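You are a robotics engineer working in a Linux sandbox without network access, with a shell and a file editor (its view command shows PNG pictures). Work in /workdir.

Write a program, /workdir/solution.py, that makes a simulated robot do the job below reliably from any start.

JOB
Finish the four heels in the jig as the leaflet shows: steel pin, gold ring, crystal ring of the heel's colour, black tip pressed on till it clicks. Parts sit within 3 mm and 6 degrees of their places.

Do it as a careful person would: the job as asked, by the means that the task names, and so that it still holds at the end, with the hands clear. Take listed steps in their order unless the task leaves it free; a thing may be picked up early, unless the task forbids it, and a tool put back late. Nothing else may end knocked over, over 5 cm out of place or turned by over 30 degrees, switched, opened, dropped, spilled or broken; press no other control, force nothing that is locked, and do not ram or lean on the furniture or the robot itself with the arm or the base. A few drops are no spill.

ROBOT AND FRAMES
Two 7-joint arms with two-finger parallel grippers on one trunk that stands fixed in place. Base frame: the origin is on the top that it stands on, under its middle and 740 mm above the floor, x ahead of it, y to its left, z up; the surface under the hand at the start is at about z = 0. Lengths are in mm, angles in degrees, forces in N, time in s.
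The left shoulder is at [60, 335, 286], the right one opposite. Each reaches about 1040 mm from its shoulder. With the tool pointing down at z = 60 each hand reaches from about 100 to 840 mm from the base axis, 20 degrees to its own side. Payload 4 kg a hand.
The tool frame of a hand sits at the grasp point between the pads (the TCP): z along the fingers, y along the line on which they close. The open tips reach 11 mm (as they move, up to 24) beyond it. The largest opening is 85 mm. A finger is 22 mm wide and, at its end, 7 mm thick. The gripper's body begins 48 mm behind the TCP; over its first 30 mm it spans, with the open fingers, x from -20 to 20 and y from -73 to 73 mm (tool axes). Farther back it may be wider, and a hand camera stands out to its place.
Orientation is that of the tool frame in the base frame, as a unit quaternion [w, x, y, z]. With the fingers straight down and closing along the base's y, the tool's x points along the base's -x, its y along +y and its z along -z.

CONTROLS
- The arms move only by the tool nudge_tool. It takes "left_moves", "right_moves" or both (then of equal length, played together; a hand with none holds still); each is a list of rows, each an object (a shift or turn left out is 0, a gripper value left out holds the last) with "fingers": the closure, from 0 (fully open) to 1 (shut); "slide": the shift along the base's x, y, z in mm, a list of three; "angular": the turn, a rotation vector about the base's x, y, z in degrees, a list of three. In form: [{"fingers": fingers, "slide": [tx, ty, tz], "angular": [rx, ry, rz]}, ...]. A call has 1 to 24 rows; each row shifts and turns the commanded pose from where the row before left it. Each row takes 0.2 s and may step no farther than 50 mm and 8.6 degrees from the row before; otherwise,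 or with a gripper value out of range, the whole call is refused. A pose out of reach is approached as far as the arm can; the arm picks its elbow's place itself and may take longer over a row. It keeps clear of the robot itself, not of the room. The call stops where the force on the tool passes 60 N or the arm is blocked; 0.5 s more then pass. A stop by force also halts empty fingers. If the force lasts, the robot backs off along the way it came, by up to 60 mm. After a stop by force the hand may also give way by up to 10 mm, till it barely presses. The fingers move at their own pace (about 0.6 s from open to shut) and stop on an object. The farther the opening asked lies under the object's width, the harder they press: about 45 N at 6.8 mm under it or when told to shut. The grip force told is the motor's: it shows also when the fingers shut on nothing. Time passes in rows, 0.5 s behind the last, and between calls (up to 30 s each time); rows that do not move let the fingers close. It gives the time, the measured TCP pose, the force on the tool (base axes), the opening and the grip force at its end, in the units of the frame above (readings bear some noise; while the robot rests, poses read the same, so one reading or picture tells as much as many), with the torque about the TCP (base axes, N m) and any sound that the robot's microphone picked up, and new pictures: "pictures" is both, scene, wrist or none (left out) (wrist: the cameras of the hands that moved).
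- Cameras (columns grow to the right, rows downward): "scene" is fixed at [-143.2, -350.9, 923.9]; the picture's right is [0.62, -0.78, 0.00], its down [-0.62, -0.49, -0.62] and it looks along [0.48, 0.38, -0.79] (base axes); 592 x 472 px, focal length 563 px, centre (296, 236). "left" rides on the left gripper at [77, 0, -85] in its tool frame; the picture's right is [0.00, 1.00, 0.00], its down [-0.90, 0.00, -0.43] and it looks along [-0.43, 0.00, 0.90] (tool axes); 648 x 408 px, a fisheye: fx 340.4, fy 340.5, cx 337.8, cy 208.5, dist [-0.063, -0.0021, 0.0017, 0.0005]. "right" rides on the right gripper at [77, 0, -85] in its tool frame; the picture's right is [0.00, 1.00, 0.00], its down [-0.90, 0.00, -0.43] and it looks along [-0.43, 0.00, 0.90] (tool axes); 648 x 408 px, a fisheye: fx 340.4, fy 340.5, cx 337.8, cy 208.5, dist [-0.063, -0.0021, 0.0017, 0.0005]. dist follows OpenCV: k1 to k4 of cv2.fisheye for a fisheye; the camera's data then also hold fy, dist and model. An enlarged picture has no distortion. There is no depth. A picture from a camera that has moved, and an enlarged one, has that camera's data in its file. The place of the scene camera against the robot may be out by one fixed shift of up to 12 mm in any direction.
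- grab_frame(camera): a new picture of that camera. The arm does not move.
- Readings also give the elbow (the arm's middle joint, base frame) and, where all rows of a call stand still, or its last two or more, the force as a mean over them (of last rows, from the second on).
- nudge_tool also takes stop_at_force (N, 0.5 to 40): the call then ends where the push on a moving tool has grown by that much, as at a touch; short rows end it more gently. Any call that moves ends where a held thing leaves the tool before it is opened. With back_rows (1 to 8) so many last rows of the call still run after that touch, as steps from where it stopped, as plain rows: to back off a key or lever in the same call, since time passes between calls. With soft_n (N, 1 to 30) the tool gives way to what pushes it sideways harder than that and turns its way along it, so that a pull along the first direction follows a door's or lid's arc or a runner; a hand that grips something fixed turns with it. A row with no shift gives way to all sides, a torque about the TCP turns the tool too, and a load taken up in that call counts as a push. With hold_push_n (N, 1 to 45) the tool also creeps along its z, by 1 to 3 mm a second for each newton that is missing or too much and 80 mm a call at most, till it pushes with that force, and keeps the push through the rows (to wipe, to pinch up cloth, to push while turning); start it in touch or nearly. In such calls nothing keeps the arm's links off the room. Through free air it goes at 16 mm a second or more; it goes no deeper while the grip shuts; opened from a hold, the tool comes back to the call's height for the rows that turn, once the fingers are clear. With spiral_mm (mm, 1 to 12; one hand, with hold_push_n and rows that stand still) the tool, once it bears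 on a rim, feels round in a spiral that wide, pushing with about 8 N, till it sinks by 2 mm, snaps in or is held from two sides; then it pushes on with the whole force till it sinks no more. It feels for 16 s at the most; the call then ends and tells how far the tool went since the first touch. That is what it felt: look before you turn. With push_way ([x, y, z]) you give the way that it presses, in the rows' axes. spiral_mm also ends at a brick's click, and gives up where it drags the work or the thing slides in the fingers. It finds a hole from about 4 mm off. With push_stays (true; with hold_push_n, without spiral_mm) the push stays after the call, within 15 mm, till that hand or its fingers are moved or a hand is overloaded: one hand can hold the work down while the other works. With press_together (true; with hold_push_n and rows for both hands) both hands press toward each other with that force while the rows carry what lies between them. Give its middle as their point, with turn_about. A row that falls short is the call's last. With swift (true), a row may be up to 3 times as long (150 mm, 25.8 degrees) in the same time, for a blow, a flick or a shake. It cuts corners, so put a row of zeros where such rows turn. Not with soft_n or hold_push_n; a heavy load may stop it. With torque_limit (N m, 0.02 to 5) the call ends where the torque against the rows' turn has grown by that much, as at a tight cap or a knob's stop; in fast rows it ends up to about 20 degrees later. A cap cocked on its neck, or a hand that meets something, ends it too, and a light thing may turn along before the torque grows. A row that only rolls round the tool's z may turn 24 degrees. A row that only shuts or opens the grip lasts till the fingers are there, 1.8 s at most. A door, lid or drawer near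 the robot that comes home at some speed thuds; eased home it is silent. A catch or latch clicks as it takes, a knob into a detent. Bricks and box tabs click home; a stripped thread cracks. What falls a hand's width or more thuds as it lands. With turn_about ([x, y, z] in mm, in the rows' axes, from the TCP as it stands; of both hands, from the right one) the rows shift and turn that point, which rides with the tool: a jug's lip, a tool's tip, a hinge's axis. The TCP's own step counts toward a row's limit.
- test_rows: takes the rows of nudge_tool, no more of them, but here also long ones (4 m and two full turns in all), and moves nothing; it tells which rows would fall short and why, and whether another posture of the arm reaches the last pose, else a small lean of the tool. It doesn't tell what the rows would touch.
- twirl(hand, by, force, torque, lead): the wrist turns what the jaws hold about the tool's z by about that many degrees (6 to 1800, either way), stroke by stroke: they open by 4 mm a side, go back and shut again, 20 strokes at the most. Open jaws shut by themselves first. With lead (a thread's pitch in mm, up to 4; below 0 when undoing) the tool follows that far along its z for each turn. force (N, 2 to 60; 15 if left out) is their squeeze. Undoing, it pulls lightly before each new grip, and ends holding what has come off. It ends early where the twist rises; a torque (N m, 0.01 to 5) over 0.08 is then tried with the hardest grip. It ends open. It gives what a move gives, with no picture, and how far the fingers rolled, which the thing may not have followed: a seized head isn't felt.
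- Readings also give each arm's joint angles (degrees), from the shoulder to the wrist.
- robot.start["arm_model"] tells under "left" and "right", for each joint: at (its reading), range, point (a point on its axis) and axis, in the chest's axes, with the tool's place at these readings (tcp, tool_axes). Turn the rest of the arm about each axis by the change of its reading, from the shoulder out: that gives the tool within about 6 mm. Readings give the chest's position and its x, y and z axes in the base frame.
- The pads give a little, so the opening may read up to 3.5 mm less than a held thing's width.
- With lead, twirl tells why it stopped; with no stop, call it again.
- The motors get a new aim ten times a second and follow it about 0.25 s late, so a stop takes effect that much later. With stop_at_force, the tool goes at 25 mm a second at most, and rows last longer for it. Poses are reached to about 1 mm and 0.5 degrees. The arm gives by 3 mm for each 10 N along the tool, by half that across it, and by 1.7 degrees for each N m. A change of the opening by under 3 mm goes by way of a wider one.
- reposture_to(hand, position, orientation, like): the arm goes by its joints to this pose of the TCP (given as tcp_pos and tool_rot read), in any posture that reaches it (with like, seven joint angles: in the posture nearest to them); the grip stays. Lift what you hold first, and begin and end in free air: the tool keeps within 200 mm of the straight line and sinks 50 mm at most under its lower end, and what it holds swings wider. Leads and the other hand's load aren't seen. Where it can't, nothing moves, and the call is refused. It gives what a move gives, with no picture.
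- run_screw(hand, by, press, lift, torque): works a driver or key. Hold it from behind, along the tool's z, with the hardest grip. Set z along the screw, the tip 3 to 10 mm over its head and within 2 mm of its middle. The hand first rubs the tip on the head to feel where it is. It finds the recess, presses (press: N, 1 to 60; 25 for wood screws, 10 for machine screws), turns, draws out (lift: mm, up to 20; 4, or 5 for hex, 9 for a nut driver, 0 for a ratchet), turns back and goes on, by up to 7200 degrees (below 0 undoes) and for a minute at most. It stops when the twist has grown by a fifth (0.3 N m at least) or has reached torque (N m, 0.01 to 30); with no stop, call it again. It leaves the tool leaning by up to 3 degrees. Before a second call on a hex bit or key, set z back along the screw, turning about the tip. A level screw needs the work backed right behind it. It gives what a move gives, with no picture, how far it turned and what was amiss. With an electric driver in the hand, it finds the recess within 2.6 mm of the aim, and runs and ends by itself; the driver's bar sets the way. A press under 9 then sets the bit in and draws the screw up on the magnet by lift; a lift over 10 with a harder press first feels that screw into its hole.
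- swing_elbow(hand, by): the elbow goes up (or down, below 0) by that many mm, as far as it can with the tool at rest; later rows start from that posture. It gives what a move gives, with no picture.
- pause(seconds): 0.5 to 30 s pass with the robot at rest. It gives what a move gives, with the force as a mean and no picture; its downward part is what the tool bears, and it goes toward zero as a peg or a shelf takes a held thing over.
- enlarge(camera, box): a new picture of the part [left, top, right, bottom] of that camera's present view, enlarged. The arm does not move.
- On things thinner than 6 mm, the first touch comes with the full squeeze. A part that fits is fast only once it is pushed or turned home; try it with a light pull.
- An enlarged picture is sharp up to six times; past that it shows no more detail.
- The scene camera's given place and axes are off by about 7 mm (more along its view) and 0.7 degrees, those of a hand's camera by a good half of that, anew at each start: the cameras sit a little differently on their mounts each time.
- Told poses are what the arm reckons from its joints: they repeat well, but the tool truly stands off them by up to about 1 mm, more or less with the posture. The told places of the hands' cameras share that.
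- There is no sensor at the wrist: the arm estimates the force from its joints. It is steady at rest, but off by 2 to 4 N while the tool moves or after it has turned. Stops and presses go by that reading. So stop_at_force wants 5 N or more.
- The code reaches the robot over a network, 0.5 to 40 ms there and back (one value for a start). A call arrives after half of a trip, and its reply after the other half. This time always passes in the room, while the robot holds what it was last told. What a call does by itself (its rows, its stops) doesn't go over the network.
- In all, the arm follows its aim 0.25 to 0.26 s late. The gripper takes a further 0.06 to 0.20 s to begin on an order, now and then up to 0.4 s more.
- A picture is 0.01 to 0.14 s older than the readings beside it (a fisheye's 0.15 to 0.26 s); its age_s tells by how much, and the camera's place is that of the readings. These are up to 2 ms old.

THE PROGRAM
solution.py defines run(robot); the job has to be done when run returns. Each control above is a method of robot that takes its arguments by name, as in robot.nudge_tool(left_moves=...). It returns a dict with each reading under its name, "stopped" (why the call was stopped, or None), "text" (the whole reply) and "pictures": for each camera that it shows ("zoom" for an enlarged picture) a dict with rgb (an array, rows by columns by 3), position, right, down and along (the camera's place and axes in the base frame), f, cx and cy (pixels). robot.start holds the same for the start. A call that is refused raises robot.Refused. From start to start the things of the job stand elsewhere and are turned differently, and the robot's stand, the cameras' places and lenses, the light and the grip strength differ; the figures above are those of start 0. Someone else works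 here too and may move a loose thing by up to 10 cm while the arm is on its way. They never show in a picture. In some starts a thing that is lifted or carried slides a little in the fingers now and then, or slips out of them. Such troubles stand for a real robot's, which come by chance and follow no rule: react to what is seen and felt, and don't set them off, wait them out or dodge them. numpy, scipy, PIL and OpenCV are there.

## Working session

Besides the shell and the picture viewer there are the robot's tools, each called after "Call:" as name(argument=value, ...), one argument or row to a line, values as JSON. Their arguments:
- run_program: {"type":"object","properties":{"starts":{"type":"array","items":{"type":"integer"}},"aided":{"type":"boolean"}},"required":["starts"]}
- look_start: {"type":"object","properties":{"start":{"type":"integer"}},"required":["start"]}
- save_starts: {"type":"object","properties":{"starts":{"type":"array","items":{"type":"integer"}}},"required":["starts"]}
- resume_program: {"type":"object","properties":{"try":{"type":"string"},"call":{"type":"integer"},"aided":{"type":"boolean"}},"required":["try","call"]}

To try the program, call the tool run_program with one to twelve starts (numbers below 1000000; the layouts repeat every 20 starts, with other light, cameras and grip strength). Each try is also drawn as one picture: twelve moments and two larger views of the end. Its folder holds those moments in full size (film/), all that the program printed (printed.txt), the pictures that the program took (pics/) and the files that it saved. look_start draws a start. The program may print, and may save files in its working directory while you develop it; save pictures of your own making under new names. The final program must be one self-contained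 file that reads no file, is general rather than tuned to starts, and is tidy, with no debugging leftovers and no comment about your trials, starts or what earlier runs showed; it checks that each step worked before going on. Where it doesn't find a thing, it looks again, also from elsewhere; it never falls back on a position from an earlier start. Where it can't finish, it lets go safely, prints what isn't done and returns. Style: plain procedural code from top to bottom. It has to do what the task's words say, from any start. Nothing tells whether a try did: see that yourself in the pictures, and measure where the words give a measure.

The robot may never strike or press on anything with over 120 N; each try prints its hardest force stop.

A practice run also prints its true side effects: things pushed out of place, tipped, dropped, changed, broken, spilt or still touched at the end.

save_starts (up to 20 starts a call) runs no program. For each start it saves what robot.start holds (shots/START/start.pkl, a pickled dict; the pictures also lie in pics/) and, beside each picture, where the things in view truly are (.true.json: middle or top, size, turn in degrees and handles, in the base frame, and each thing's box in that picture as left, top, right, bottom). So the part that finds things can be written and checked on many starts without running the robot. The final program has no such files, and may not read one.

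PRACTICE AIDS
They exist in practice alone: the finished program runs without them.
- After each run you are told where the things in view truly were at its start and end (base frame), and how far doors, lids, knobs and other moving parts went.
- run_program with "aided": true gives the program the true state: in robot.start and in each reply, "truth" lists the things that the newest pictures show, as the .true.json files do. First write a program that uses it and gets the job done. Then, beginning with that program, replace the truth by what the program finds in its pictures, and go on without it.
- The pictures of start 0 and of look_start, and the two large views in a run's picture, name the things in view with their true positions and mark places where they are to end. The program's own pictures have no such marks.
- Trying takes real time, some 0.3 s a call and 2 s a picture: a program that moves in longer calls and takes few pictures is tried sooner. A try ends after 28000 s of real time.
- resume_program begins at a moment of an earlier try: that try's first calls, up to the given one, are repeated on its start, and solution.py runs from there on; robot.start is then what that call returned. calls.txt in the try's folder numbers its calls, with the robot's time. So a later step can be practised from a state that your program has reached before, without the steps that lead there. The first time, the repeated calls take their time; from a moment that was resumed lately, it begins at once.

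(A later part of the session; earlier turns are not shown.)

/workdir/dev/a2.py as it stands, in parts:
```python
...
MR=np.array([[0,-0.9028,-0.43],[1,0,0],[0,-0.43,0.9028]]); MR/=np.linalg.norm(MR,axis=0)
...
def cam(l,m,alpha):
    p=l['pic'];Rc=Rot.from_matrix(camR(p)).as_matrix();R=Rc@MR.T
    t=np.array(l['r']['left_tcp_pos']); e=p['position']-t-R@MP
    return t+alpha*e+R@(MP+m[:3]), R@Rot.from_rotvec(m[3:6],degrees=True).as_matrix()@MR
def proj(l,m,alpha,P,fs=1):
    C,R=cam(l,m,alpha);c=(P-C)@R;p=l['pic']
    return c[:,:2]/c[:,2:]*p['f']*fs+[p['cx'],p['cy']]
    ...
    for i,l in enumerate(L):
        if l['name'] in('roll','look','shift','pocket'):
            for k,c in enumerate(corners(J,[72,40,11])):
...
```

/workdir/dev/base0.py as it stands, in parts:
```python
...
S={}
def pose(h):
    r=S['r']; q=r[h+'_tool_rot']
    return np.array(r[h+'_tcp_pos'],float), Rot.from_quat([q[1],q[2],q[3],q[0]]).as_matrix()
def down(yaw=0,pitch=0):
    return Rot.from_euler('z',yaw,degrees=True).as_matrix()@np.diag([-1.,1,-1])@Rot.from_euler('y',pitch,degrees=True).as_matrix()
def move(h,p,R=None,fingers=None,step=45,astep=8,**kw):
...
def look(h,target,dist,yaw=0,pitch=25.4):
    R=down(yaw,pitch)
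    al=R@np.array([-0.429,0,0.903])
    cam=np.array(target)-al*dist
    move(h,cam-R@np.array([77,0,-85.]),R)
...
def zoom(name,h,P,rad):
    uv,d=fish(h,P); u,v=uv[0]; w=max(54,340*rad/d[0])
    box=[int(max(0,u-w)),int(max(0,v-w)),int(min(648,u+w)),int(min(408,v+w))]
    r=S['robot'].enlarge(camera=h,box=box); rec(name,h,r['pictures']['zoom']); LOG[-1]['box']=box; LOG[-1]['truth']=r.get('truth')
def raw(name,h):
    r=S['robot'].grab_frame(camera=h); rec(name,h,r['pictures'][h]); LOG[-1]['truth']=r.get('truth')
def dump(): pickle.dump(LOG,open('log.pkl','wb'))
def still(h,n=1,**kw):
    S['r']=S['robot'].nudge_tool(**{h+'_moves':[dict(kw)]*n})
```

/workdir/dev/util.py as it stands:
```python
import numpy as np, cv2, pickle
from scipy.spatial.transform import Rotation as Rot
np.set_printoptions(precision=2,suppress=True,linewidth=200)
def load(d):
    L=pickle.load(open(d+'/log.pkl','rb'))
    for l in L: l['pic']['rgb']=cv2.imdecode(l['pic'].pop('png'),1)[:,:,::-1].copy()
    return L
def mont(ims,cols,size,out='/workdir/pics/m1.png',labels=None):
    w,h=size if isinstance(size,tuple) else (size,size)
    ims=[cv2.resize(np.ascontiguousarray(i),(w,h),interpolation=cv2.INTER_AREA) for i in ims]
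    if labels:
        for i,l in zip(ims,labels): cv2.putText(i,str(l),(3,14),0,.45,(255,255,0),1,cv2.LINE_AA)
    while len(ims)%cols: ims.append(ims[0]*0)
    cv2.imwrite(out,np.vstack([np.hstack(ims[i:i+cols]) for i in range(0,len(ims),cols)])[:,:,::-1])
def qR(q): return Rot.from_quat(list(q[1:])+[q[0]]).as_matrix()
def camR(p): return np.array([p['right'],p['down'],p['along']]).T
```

```bash
cd /workdir/dev; sed -i "s/if l\['name'\] in('roll','look','shift','pocket'):/if l['name'] in('roll','look','shift','pocket') and not 13<=i<=17:/" a2.py; python3 a2.py
```

```text
0 0 30 med 0.064 [ -5.06  -1.68   6.72  -0.22  -0.23   0.16 445.68  69.88  21.26   0.01  -0.15   0.06  82.54  40.23  11.24   1.     0.  ]
0 1 30 med 0.069 [ -4.52  -1.52   6.23  -0.12  -0.32   0.07 446.09  70.25  21.74   0.1   -0.04   0.14 172.05  40.24  11.25   1.     0.  ]
0 None 30 med 0.042 [ -4.82  -1.6    6.48  -0.18  -0.27   0.12 445.86  70.05  21.51   0.05  -0.14   0.09  74.44  40.23  11.24   0.45   0.  ]
0 None 30 med 0.042 [ -4.51  -1.64   5.34  -0.18  -0.22   0.12 445.89  70.06  21.54  -0.    -0.13   0.09  71.95  40.23  11.24   0.48   0.57]
0:[-0.    0.03] 1:[-0.02  0.02] 2:[-0.02  0.07] 3:[0.03 0.04] 4:[-0.09 -0.02] 6:[ 0.16 -0.09] 7:[-0.04 -0.08] 8:[-0.05  0.06] 9:[-0.07 -0.03] 10:[0.17 0.1 ] 11:[-0.01  0.01] 12:[0.03 0.04] 18:[ 0.02 -0.04] 20:[-0.04 -0.12]
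10 0 29 med 0.073 [ -3.17  -2.44   0.82   0.05   0.18  -0.15 446.16 169.97  21.39  -0.08  -0.3    0.16  77.58  40.32  11.3    1.     0.  ]
10 1 29 med 0.098 [ -2.91  -2.75   0.77   0.02   0.14  -0.17 447.05 169.47  21.89  -0.11  -0.32   0.22  85.23  40.32  11.3    1.     0.  ]
10 None 29 med 0.065 [ -3.1   -2.52   0.81   0.04   0.17  -0.15 446.38 169.84  21.52  -0.09  -0.3    0.17  60.88  40.32  11.3    0.25   0.  ]
10 None 29 med 0.068 [ -2.91  -2.47   0.48   0.06   0.16  -0.16 446.35 169.83  21.51  -0.09  -0.32   0.18  72.12  40.37  11.31   0.26   0.04]
0:[-0.02 -0.02] 1:[-0.01  0.11] 2:[ 0.12 -0.17] 3:[-0.08  0.  ] 4:[-0.05  0.06] 6:[ 0.24 -0.06] 7:[-0.09 -0.  ] 8:[0.07 0.11] 9:[-0.03 -0.05] 10:[0.1  0.09] 11:[-0.    0.01] 12:[-0.17 -0.11] 18:[0.08 0.02] 20:[-0.03  0.05]
11 0 26 med 0.044 [ -0.88  -0.28  -7.38   0.28  -0.36  -0.22 446.12 170.58  21.3    0.13  -0.29   0.04  58.82  40.17  11.18   1.     0.  ]
11 1 26 med 0.074 [ -0.45  -0.48  -7.35   0.24  -0.42  -0.27 445.36 171.04  21.85   0.14  -0.32   0.09 128.61  40.13  11.17   1.     0.  ]
11 None 26 med 0.042 [ -0.85  -0.3   -7.38   0.27  -0.36  -0.22 446.05 170.62  21.35   0.13  -0.3    0.04 109.83  40.16  11.18   0.09   0.  ]
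11 None 26 med 0.041 [ -1.29  -0.32  -6.34   0.27  -0.37  -0.23 446.04 170.65  21.42   0.1   -0.28   0.05  71.87  40.1   11.16   0.15  -0.34]
0:[-0.14  0.05] 1:[0.03 0.03] 2:[ 0.02 -0.05] 3:[-0.    0.03] 4:[-0.04  0.13] 6:[-0.02 -0.09] 7:[ 0.11 -0.01] 8:[-0.02 -0.01] 9:[0.   0.04] 10:[ 0.16 -0.04] 11:[-0.05  0.02] 12:[-0.03 -0.12] 18:[ 0.03 -0.05]
```

```bash
cd /workdir/dev; cat > a3.py <<'EOF'
from a2 import *
L=load('../runs/005_start0');x=np.load('cal0.npy')
l=L[20]
R=Rot.from_rotvec(x[9:12],degrees=True).as_matrix()@Rot.from_euler('z',-90,degrees=True).as_matrix()
u,v=np.meshgrid(np.arange(-350,351)/10,np.arange(-480,481)/10)
P=np.stack([u-36,v-1,u*0+7.7],-1).reshape(-1,3)@R.T+x[6:9]
uv=proj(l,x[:6],x[15],P,1+x[16]/100).reshape(*u.shape,2).astype(np.float32)
im=cv2.remap(l['pic']['rgb'],uv[...,0],uv[...,1],1)
g=im.mean(2)
from scipy.signal import find_peaks
def pk(p,a):
    d=gaussian_filter1d(p,2,order=1);k,_=find_peaks(abs(d),height=2.5);print([(float(a[i]),round(d[i])) for i in k])
pk(g[600:680].mean(0),u[0]);pk(g[:,348:353].mean(1),v[:,0])
# finger tip position
for i in [21,23,24,25]:
    l=L[i];p=l['pic'];C,Rc=cam(l,x[:6],0);Rt=Rot.from_matrix(camR(p)).as_matrix()@MR.T;t=np.array(l['r']['left_tcp_pos'])
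    pts={21:[(955,457),(996,458),(1073,630),(1130,631)],23:[(83,873),(340,873)],24:[(546,869),(676,868),(526,1052),(706,1051),(460,1052)],25:[(968,871),(1054,871),(959,1055),(1074,1055)]}[i]
    for a,b in pts:
        a=(a%400+.5)*648/400-.5;b=(b%400+.5)*648/400-.5
        d=Rt.T@Rc@[(a-p['cx'])/p['f'],(b-p['cy'])/p['f'],1];c=Rt.T@(C-t)
        print(i,l['r']['left_grip_width'],c+d*(11-c[0])/d[0])
EOF
python3 a3.py
```

```text
[(-25.7, 13), (-25.1, -5), (-21.6, 10), (-20.9, -18), (20.8, 13), (21.4, -3), (25.0, 13), (25.7, -19)]
[(-42.6, -5), (-42.1, 6), (-41.4, -6), (-38.9, 22), (-28.3, -20), (-21.5, 26), (-20.8, -20), (-17.1, 7), (-16.5, -23), (25.0, 31), (25.8, -27), (29.3, 15), (29.9, -21), (36.0, -8)]
21 85.1 [11.   42.78  7.31]
21 85.1 [11.   49.34  6.99]
21 85.1 [ 11.    43.32 -26.9 ]
21 85.1 [ 11.    49.8  -27.08]
23 34.6 [ 11.   -16.69  19.42]
23 34.6 [11.   17.03 19.21]
24 17.3 [11.   -8.47 20.37]
24 17.3 [11.    8.74 20.51]
24 17.3 [ 11.    -8.69 -13.56]
24 17.3 [ 11.     8.89 -13.52]
24 17.3 [ 11.   -15.14 -13.52]
25 0.0 [11.   -5.55 19.85]
25 0.0 [11.    5.78 19.78]
25 0.0 [ 11.    -5.45 -13.98]
25 0.0 [ 11.     5.72 -14.04]
```

```bash
cd /workdir; cat dev/base0.py > solution.py; cat >> solution.py <<'EOF'
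CMD={}
def go(h,p,R=None,fingers=None,step=45,settle=0,**kw):
    p0,R0=CMD.get(h) or pose(h)
    if R is None: R=R0
    d=np.array(p,float)-p0; rv=Rot.from_matrix(R@R0.T).as_rotvec(degrees=True)
    n=max(1,int(np.ceil(max(np.linalg.norm(d)/step,np.linalg.norm(rv)/8))))
    rows=[{'slide':(d/n).tolist(),'angular':(rv/n).tolist()} for i in range(n)]+[{} for i in range(settle)]
    if fingers is not None:
        for r in rows: r['fingers']=fingers
    CMD[h]=(np.array(p,float),R)
    while rows:
        S['r']=S['robot'].nudge_tool(**{h+'_moves':rows[:24]},**kw); rows=rows[24:]
        if S['r']['stopped']: CMD[h]=None; break
KEYS=set()
def rep(t,h='left'):
    r=S['r']; ex={k:v for k,v in r.items() if k not in KEYS and 'allow' not in k and 'mean' not in k}
    print(t,r['time'],r[h+'_tcp_pos'],'F',r[h+'_wrist_force'],'w',r[h+'_grip_width'],r[h+'_grasp_force'],r['stopped'] or '',ex or '')
def run(robot):
    S['robot']=robot; S['r']=robot.start; KEYS.update(robot.start)
    h='left'
    move('right',[350,-450,330])
    sc=robot.start['pictures']['scene']
    def hit(u,v,z):
        d=sc['along']+sc['right']*(u-296)/563+sc['down']*(v-236)/563
        return sc['position']+d*(z-sc['position'][2])/d[2]
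    off=np.array([303,53,13])-hit(284,286.5,13)
    tips=[hit(266,274,15)+off,hit(340,290,15)+off]
    def pick(x,y,z,w,f,centre=True):
        if centre:
            go(h,[x,y,190],down(90),fingers=1-(w+22)/85); go(h,[x,y,z]); still(h,2,fingers=1-(w-1)/85); still(h,1,fingers=1-(w+22)/85); go(h,[x,y,z+35])
            go(h,[x,y,z+35],down(0),settle=2)
        else:
            go(h,[x,y,190],down(0),fingers=1-(w+22)/85); go(h,[x,y,z+35],settle=2)
        zoom('pre',h,[x,y,z-20],30)
        go(h,[x,y,z]); still(h,2,fingers=f); rep('gripped'); go(h,[x,y,200])
    def place(x,y,z0,z1,yaw,w,name,press=0):
        go(h,[x,y,200],down(yaw)); go(h,[x,y,z0+20],settle=2); rep(name+' hover'); zoom(name+' hover',h,[x,y,z0-20],35)
        go(h,[x,y,z0+3],settle=1); rep('near')
        go(h,[x,y,z1],step=2,stop_at_force=6); rep('down'); still(h,2); rep('still'); zoom(name+' in',h,[x,y,pose(h)[0][2]-30],35)
        if press:
            for i in range(8):
                go(h,(CMD[h] or pose(h))[0]-[0,0,2],settle=1); rep('press')
                if 'click' in S['r']['text']: break
            zoom(name+' pressed',h,[x,y,pose(h)[0][2]-30],35)
            go(h,pose(h)[0]); rep('relax')
        still(h,2,fingers=1-(w+16)/85); rep('opened'); go(h,[x,y,165],settle=2); rep('up'); zoom(name+' after',h,[x,y,90],35); go(h,[x,y,200])
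    for k,(hx,hy,hyaw,py,g,c,e) in enumerate([(410,386,-148,-145,(356,85),(303,53),0),(272,236,-114,-185,(271,147),(306,-3),1.2)]):
        X,Y=449,106-72*k
        pick(hx,hy,74,18,1); place(X+e,Y,94,82,-90-hyaw,18,'heel')
        pick(480,py,72,6,1,False); place(X+e,Y,143,108,0,6,'pin')
        pick(*g,34.5,18,1); place(X+e,Y,135,108,0,18,'gold')
        pick(*c,34.5,20,1); place(X+e,Y,135,112,0,20,'crystal')
        pick(*tips[k][:2],35.5,18,1); place(X+e,Y,136,120,0,18,'tip',1)
    look(h,[449,70,90],200,0,-20); still(h,2); zoom('end',h,[449,70,85],55)
    dump()
EOF
```

```text
(no output)
```

Call:
run_program(
  starts=[0],
  aided=true,
)

```text
start 0: the program ran to its end; ended at 255 s after 226 calls; force stops 0; side effects: none; picture: runs/006_start0/film.png
truly, at the start (base frame, mm): heel jig middle [445.0, 70.0, 19.0], turned -90.0 degrees; pink heel middle [410.0, 386.0, 42.0], turned -148.0 degrees; steel heel pin middle [480.0, -145.0, 39.0], turned -90.0 degrees; gold ring middle [271.0, 147.0, 13.0], turned -165.0 degrees; pink crystal ring middle [191.0, 149.0, 4.0], turned -154.0 degrees; pink heel middle [316.0, 456.0, 42.0], turned -8.0 degrees; steel heel pin middle [480.0, -185.0, 39.0], turned -90.0 degrees; gold ring middle [251.0, -312.0, 13.0], turned 54.0 degrees; pink crystal ring middle [303.0, 53.0, 13.0], turned 151.0 degrees; purple heel middle [545.0, 297.0, 42.0], turned 180.0 degrees; steel heel pin middle [480.0, -225.0, 39.0], turned -90.0 degrees; gold ring middle [356.0, 85.0, 13.0], turned -70.0 degrees; purple crystal ring middle [306.0, -3.0, 13.0], turned 75.0 degrees; purple heel middle [272.0, 236.0, 42.0], turned -114.0 degrees; steel heel pin middle [480.0, -265.0, 39.0], turned -90.0 degrees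; gold ring middle [208.0, -148.0, 13.0], turned 89.0 degrees
truly, at the end (base frame, mm): heel jig middle [445.0, 70.0, 19.0], turned -90.0 degrees; pink heel middle [449.0, 106.0, 54.0], turned -90.0 degrees; steel heel pin middle [451.0, 106.0, 85.0], turned -89.0 degrees; gold ring middle [451.0, 33.0, 90.0], turned -160.0 degrees; pink crystal ring middle [191.0, 149.0, 4.0], turned -154.0 degrees; pink heel middle [316.0, 456.0, 42.0], turned -8.0 degrees; steel heel pin middle [452.0, 33.0, 85.0], turned -90.0 degrees; gold ring middle [251.0, -312.0, 13.0], turned 54.0 degrees; pink crystal ring middle [451.0, 106.0, 90.0], turned 156.0 degrees; purple heel middle [545.0, 297.0, 42.0], turned 180.0 degrees; steel heel pin middle [479.0, -223.0, 39.0], turned -89.0 degrees; gold ring middle [408.0, 67.0, 25.0], turned -10.0 degrees; purple crystal ring middle [452.0, 33.0, 98.0], turned 75.0 degrees; purple heel middle [450.0, 33.0, 54.0], turned -90.0 degrees; steel heel pin middle [480.0, -263.0, 39.0], turned -89.0 degrees; gold ring middle [208.0, -148.0, 13.0], turned 89.0 degrees
changed by as much as was asked; the commanded pose now lies on the row's line, as far along as the tool got"}
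still 191.2 [450.8, 33.5, 111.7] F [-1.4, 0.7, 1.0] w 17.3 44.9  
opened 192.4 [450.8, 33.5, 111.6] F [-1.6, 0.7, 0.8] w 33.9 0.1  
up 193.7 [450.1, 33.8, 164.7] F [0.2, 0.7, -0.4] w 33.9 0.0  
gripped 206.9 [305.1, -3.2, 34.4] F [1.2, 0.3, 1.2] w 18.9 45.0  
crystal hover 210.7 [449.1, 33.8, 155.1] F [-0.9, 0.5, 0.5] w 18.9 44.9  
near 211.6 [450.3, 33.8, 138.5] F [-1.8, 1.1, -0.3] w 18.9 44.4  
down 214.7 [450.0, 33.6, 119.3] F [2.4, 0.0, 0.6] w 18.9 44.7 stopped in row 13 (left hand): the force on the tool changed by as much as was asked; the commanded pose now lies on the row's line, as far along as the tool got {'stopped in row 13 (left hand)': "the force on the tool changed by as much as was asked; the commanded pose now lies on the row's line, as far along as the tool got"}
still 215.6 [449.9, 33.7, 119.3] F [2.8, 0.1, 0.1] w 18.9 45.0  
opened 216.9 [449.9, 33.7, 119.3] F [2.4, 0.3, 0.3] w 36.5 0.0  
up 218.2 [449.9, 33.6, 165.0] F [2.5, -0.2, 0.4] w 36.5 0.1  
gripped 231.9 [361.8, -36.7, 35.8] F [0.3, 0.1, 1.4] w 17.3 44.3  
tip hover 237.1 [450.7, 33.7, 156.2] F [0.7, -0.9, 1.6] w 17.3 45.0  
near 238.1 [450.4, 34.4, 139.0] F [1.9, 0.4, 1.9] w 17.3 44.8  
down 240.7 [450.0, 33.6, 125.9] F [0.1, 1.2, 0.6] w 17.3 45.2 stopped in row 10 (left hand): the force on the tool changed by as much as was asked; the commanded pose now lies on the row's line, as far along as the tool got {'heard': 'snap', 'stopped in row 10 (left hand)': "the force on the tool changed by as much as was asked; the commanded pose now lies on the row's line, as far along as the tool got"}
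still 241.6 [450.1, 33.6, 125.8] F [0.2, 1.0, 0.8] w 17.3 44.7  
press 242.5 [450.6, 33.7, 125.8] F [-0.6, 1.2, 4.4] w 17.3 45.2  
press 243.4 [450.7, 33.5, 125.7] F [-1.5, 1.9, 8.1] w 17.3 45.3  
press 244.3 [450.8, 33.2, 125.7] F [-2.2, 3.0, 12.0] w 17.3 44.9  
press 245.2 [450.7, 33.2, 125.7] F [-2.3, 2.5, 15.6] w 17.3 44.6  
press 246.1 [450.6, 33.0, 125.6] F [-2.5, 2.7, 19.6] w 17.3 44.2  
press 247.0 [450.8, 32.8, 125.6] F [-3.0, 3.1, 23.1] w 17.3 44.8  
press 247.9 [451.1, 32.6, 125.5] F [-3.6, 3.7, 26.9] w 17.3 44.6  
press 248.8 [451.1, 32.7, 125.5] F [-3.9, 3.3, 29.8] w 17.3 45.0  
relax 249.6 [451.3, 32.6, 125.9] F [0.1, -0.3, 1.1] w 17.3 45.8  
opened 250.7 [451.3, 32.6, 125.8] F [0.6, -0.6, -0.2] w 33.6 0.1  
up 251.8 [450.8, 34.0, 164.9] F [-0.6, 1.0, -1.6] w 33.6 0.0
```

```bash
cd /workdir/dev; D=$(ls -d ../runs/* | tail -1); cut -c1-260 $D/printed.txt | grep -v -e '^up' -e hover | head -60; python3 -c "
from util import *
L=load('$D');L=[l for l in L if l['name']!='pre']
mont([l['pic']['rgb'][::-1,::-1] for l in L],7,270,labels=[l['name'] for l in L])"
```

```text
gripped 15.0 [409.9, 385.2, 74.6] F [0.0, -0.6, 1.8] w 17.3 45.4  
near 20.7 [449.3, 105.7, 97.5] F [0.1, 2.2, 1.4] w 16.6 45.3  
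down 23.0 [450.1, 105.4, 86.4] F [1.0, 0.0, 0.6] w 16.6 44.5 stopped in row 8 (left hand): the force on the tool changed by as much as was asked; the commanded pose now lies on the row's line, as far along as the tool got {'stopped in row 8 (left hand)': "the 
still 23.9 [450.0, 105.3, 86.4] F [2.1, 1.2, -0.6] w 16.6 44.7  
opened 25.1 [448.9, 105.8, 86.4] F [-1.2, -0.2, -0.2] w 33.6 0.0  
gripped 33.0 [481.1, -145.8, 72.2] F [-0.4, -3.0, -1.4] w 6.1 42.8  
near 37.8 [449.6, 105.3, 147.0] F [0.5, -3.3, -0.8] w 6.1 42.4  
down 41.9 [450.5, 105.4, 118.7] F [-0.1, -1.5, 0.2] w 6.1 43.4 stopped in row 18 (left hand): the force on the tool changed by as much as was asked; the commanded pose now lies on the row's line, as far along as the tool got {'stopped in row 18 (left hand)': "
still 42.8 [450.1, 104.9, 119.2] F [0.0, -1.3, 1.1] w 6.1 42.2  
opened 44.1 [449.6, 105.7, 117.9] F [-0.3, -1.5, -0.7] w 22.1 0.1  
gripped 59.2 [355.6, 83.8, 35.7] F [-0.3, 0.4, -0.7] w 16.6 44.6  
near 63.6 [448.2, 105.1, 138.3] F [-0.2, -1.4, 0.3] w 16.6 44.4  
down 65.2 [449.2, 104.3, 134.5] F [-0.9, 0.5, 1.8] w 16.6 44.7 stopped in row 5 (left hand): the force on the tool changed by as much as was asked; the commanded pose now lies on the row's line, as far along as the tool got {'stopped in row 5 (left hand)': "th
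still 66.1 [448.6, 105.3, 134.7] F [-0.4, -0.1, 0.7] w 16.6 44.9  
opened 67.4 [448.6, 105.3, 134.6] F [-0.7, 0.2, 0.1] w 33.9 0.0  
gripped 82.1 [301.9, 52.9, 34.0] F [0.5, 1.1, -1.3] w 18.9 45.1  
near 87.1 [448.4, 105.4, 137.8] F [0.8, 2.3, -0.6] w 19.2 44.4  
down 88.8 [448.5, 106.1, 131.8] F [1.4, -0.3, -1.1] w 19.2 44.7 stopped in row 6 (left hand): the force on the tool changed by as much as was asked; the commanded pose now lies on the row's line, as far along as the tool got {'stopped in row 6 (left hand)': "t
still 89.7 [448.7, 106.0, 132.1] F [1.5, -0.2, -1.1] w 19.2 45.5  
opened 91.1 [448.4, 105.8, 132.0] F [1.6, -0.3, -1.1] w 35.8 0.0  
gripped 105.7 [301.5, 97.8, 36.5] F [-0.6, -0.3, -1.8] w 17.6 43.9  
near 110.4 [449.0, 105.4, 139.8] F [-1.3, -0.8, -0.6] w 17.3 44.7  
down 112.7 [449.7, 105.3, 128.1] F [0.3, 0.6, 0.9] w 17.3 45.1 stopped in row 9 (left hand): the force on the tool changed by as much as was asked; the commanded pose now lies on the row's line, as far along as the tool got {'heard': 'snap', 'stopped in row 9 
still 113.6 [449.7, 105.3, 128.1] F [0.5, 0.5, 0.6] w 17.3 44.2  
press 114.6 [449.8, 105.2, 128.0] F [-0.4, 1.2, 4.1] w 17.3 44.8  
press 115.5 [449.5, 105.2, 128.0] F [0.6, 1.5, 7.9] w 17.3 45.1  
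press 116.4 [449.7, 104.9, 127.9] F [-0.1, 2.3, 12.1] w 17.3 45.0  
press 117.3 [450.0, 105.0, 127.9] F [-1.2, 1.6, 14.1] w 17.3 44.3  
press 118.2 [450.0, 104.8, 127.9] F [-0.5, 2.8, 18.4] w 17.3 44.3  
press 119.1 [450.5, 104.9, 127.9] F [-2.1, 2.8, 22.7] w 17.3 44.8  
press 120.0 [450.7, 104.6, 127.9] F [-2.5, 3.8, 26.9] w 17.3 44.9  
press 120.9 [450.7, 104.5, 127.1] F [-2.1, 3.0, 30.1] w 17.3 44.8  
relax 121.7 [450.3, 104.3, 127.6] F [0.8, 0.8, 1.4] w 17.3 44.5  
opened 122.8 [450.2, 104.3, 127.5] F [0.5, -0.1, -0.6] w 33.6 0.0  
gripped 137.0 [270.8, 235.9, 74.9] F [1.4, 0.6, 0.0] w 16.3 45.0  
near 142.6 [448.7, 33.7, 97.5] F [1.8, 0.6, 1.1] w 16.0 45.1  
down 144.9 [450.2, 33.7, 86.9] F [0.0, 2.0, 0.2] w 16.0 44.8 stopped in row 8 (left hand): the force on the tool changed by as much as was asked; the commanded pose now lies on the row's line, as far along as the tool got {'stopped in row 8 (left hand)': "the 
still 145.8 [450.1, 33.9, 86.9] F [1.4, 1.4, -0.6] w 16.0 44.8  
opened 146.9 [449.3, 33.3, 87.0] F [-1.3, 1.3, -0.9] w 34.6 0.1  
gripped 154.3 [479.6, -184.2, 71.9] F [-1.4, -2.7, 0.7] w 6.1 43.0  
near 160.7 [449.8, 34.5, 145.5] F [-0.6, -1.1, 0.3] w 6.1 42.6  
down 164.7 [450.6, 33.8, 117.9] F [-1.4, -0.4, -0.8] w 6.1 43.3 stopped in row 18 (left hand): the force on the tool changed by as much as was asked; the commanded pose now lies on the row's line, as far along as the tool got {'stopped in row 18 (left hand)': 
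still 165.6 [450.0, 34.5, 118.1] F [-0.2, -0.7, -1.0] w 6.1 42.4  
opened 167.0 [450.0, 34.4, 118.1] F [-1.2, -0.5, -2.1] w 22.1 0.1  
gripped 181.7 [271.5, 147.2, 34.6] F [-2.0, 0.4, -2.0] w 17.3 45.2  
near 186.6 [450.2, 33.3, 138.5] F [-0.1, 0.1, -2.3] w 17.3 44.6  
down 190.3 [450.8, 33.5, 111.6] F [-1.6, 0.8, 1.2] w 17.3 44.7 stopped in row 15 (left hand): the force on the tool changed by as much as was asked; the commanded pose now lies on the row's line, as far along as the tool got {'stopped in row 15 (left hand)': "
still 191.2 [450.8, 33.5, 111.7] F [-1.4, 0.7, 1.0] w 17.3 44.9  
opened 192.4 [450.8, 33.5, 111.6] F [-1.6, 0.7, 0.8] w 33.9 0.1  
gripped 206.9 [305.1, -3.2, 34.4] F [1.2, 0.3, 1.2] w 18.9 45.0  
near 211.6 [450.3, 33.8, 138.5] F [-1.8, 1.1, -0.3] w 18.9 44.4  
down 214.7 [450.0, 33.6, 119.3] F [2.4, 0.0, 0.6] w 18.9 44.7 stopped in row 13 (left hand): the force on the tool changed by as much as was asked; the commanded pose now lies on the row's line, as far along as the tool got {'stopped in row 13 (left hand)': "t
still 215.6 [449.9, 33.7, 119.3] F [2.8, 0.1, 0.1] w 18.9 45.0  
opened 216.9 [449.9, 33.7, 119.3] F [2.4, 0.3, 0.3] w 36.5 0.0  
gripped 231.9 [361.8, -36.7, 35.8] F [0.3, 0.1, 1.4] w 17.3 44.3  
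near 238.1 [450.4, 34.4, 139.0] F [1.9, 0.4, 1.9] w 17.3 44.8  
down 240.7 [450.0, 33.6, 125.9] F [0.1, 1.2, 0.6] w 17.3 45.2 stopped in row 10 (left hand): the force on the tool changed by as much as was asked; the commanded pose now lies on the row's line, as far along as the tool got {'heard': 'snap', 'stopped in row 10
still 241.6 [450.1, 33.6, 125.8] F [0.2, 1.0, 0.8] w 17.3 44.7  
press 242.5 [450.6, 33.7, 125.8] F [-0.6, 1.2, 4.4] w 17.3 45.2  
press 243.4 [450.7, 33.5, 125.7] F [-1.5, 1.9, 8.1] w 17.3 45.3  
```

View /workdir/pics/m1.png

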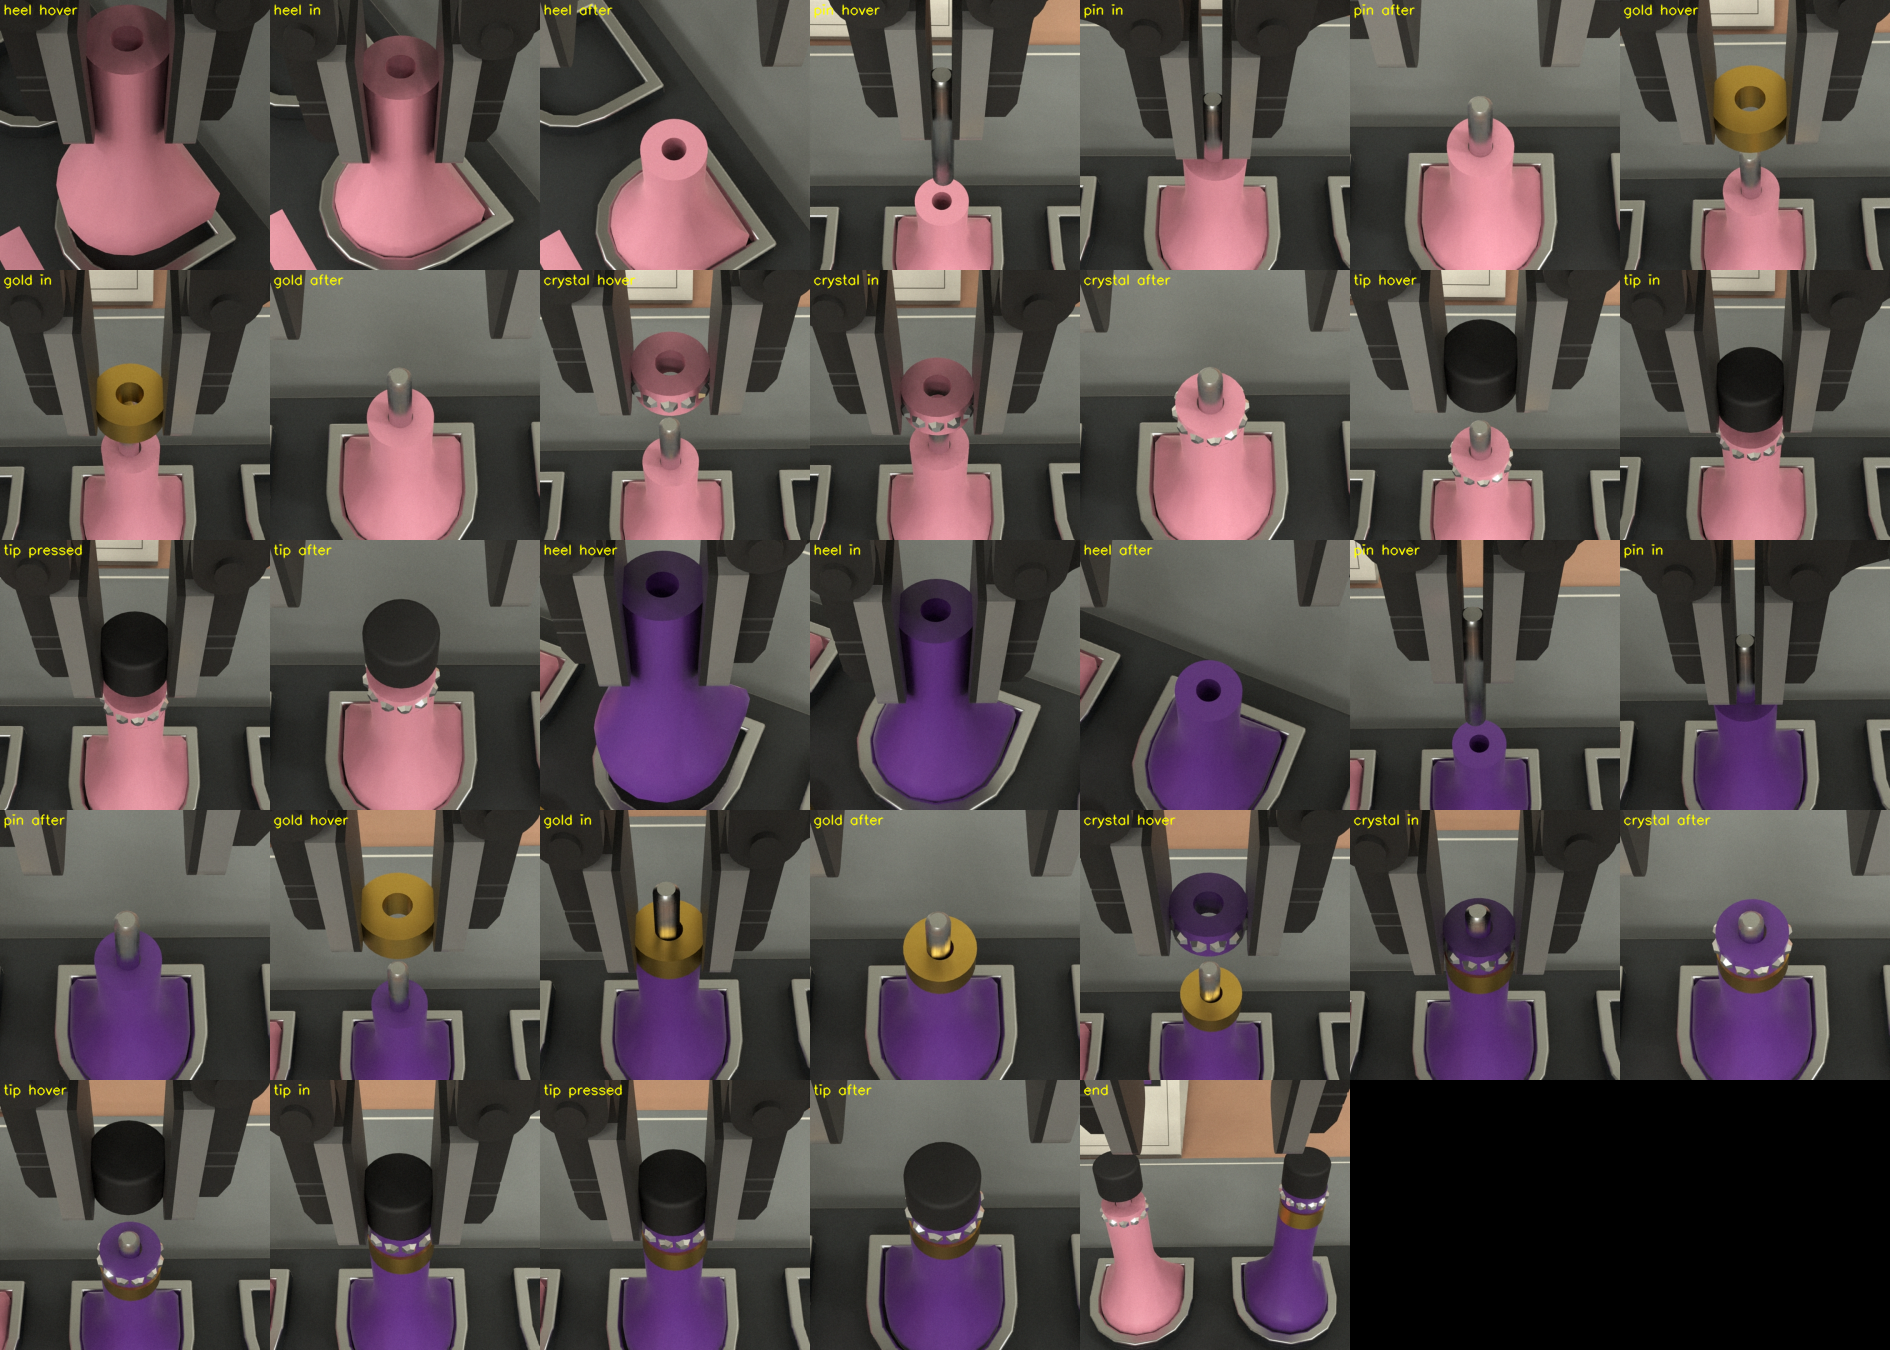

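```bash
cd /workdir
cat dev/base0.py > solution.py; cat >> solution.py <<'EOF'
def run(robot):
    S['robot']=robot; S['r']=robot.start
    for h,lanes in [('right',[-300]),('left',[700,450,200]),('right',[-50])]:
        for n,y in enumerate(lanes):
            if y==-50: move('left',[330,500,330],down())
            for x,z,pitch in [(430,330,0),(330,300,30)][::(-1)**n]:
                move(h,[x,y,z],down(0,pitch)); still(h,2); raw('survey',h)
                if y in(-300,200,450):
                    p,R=pose(h); zoom('fl',h,p+R@[0,43,-8],24); zoom('fr',h,p+R@[0,-43,-8],24)
    dump()
EOF
```

```text
(no output)
```

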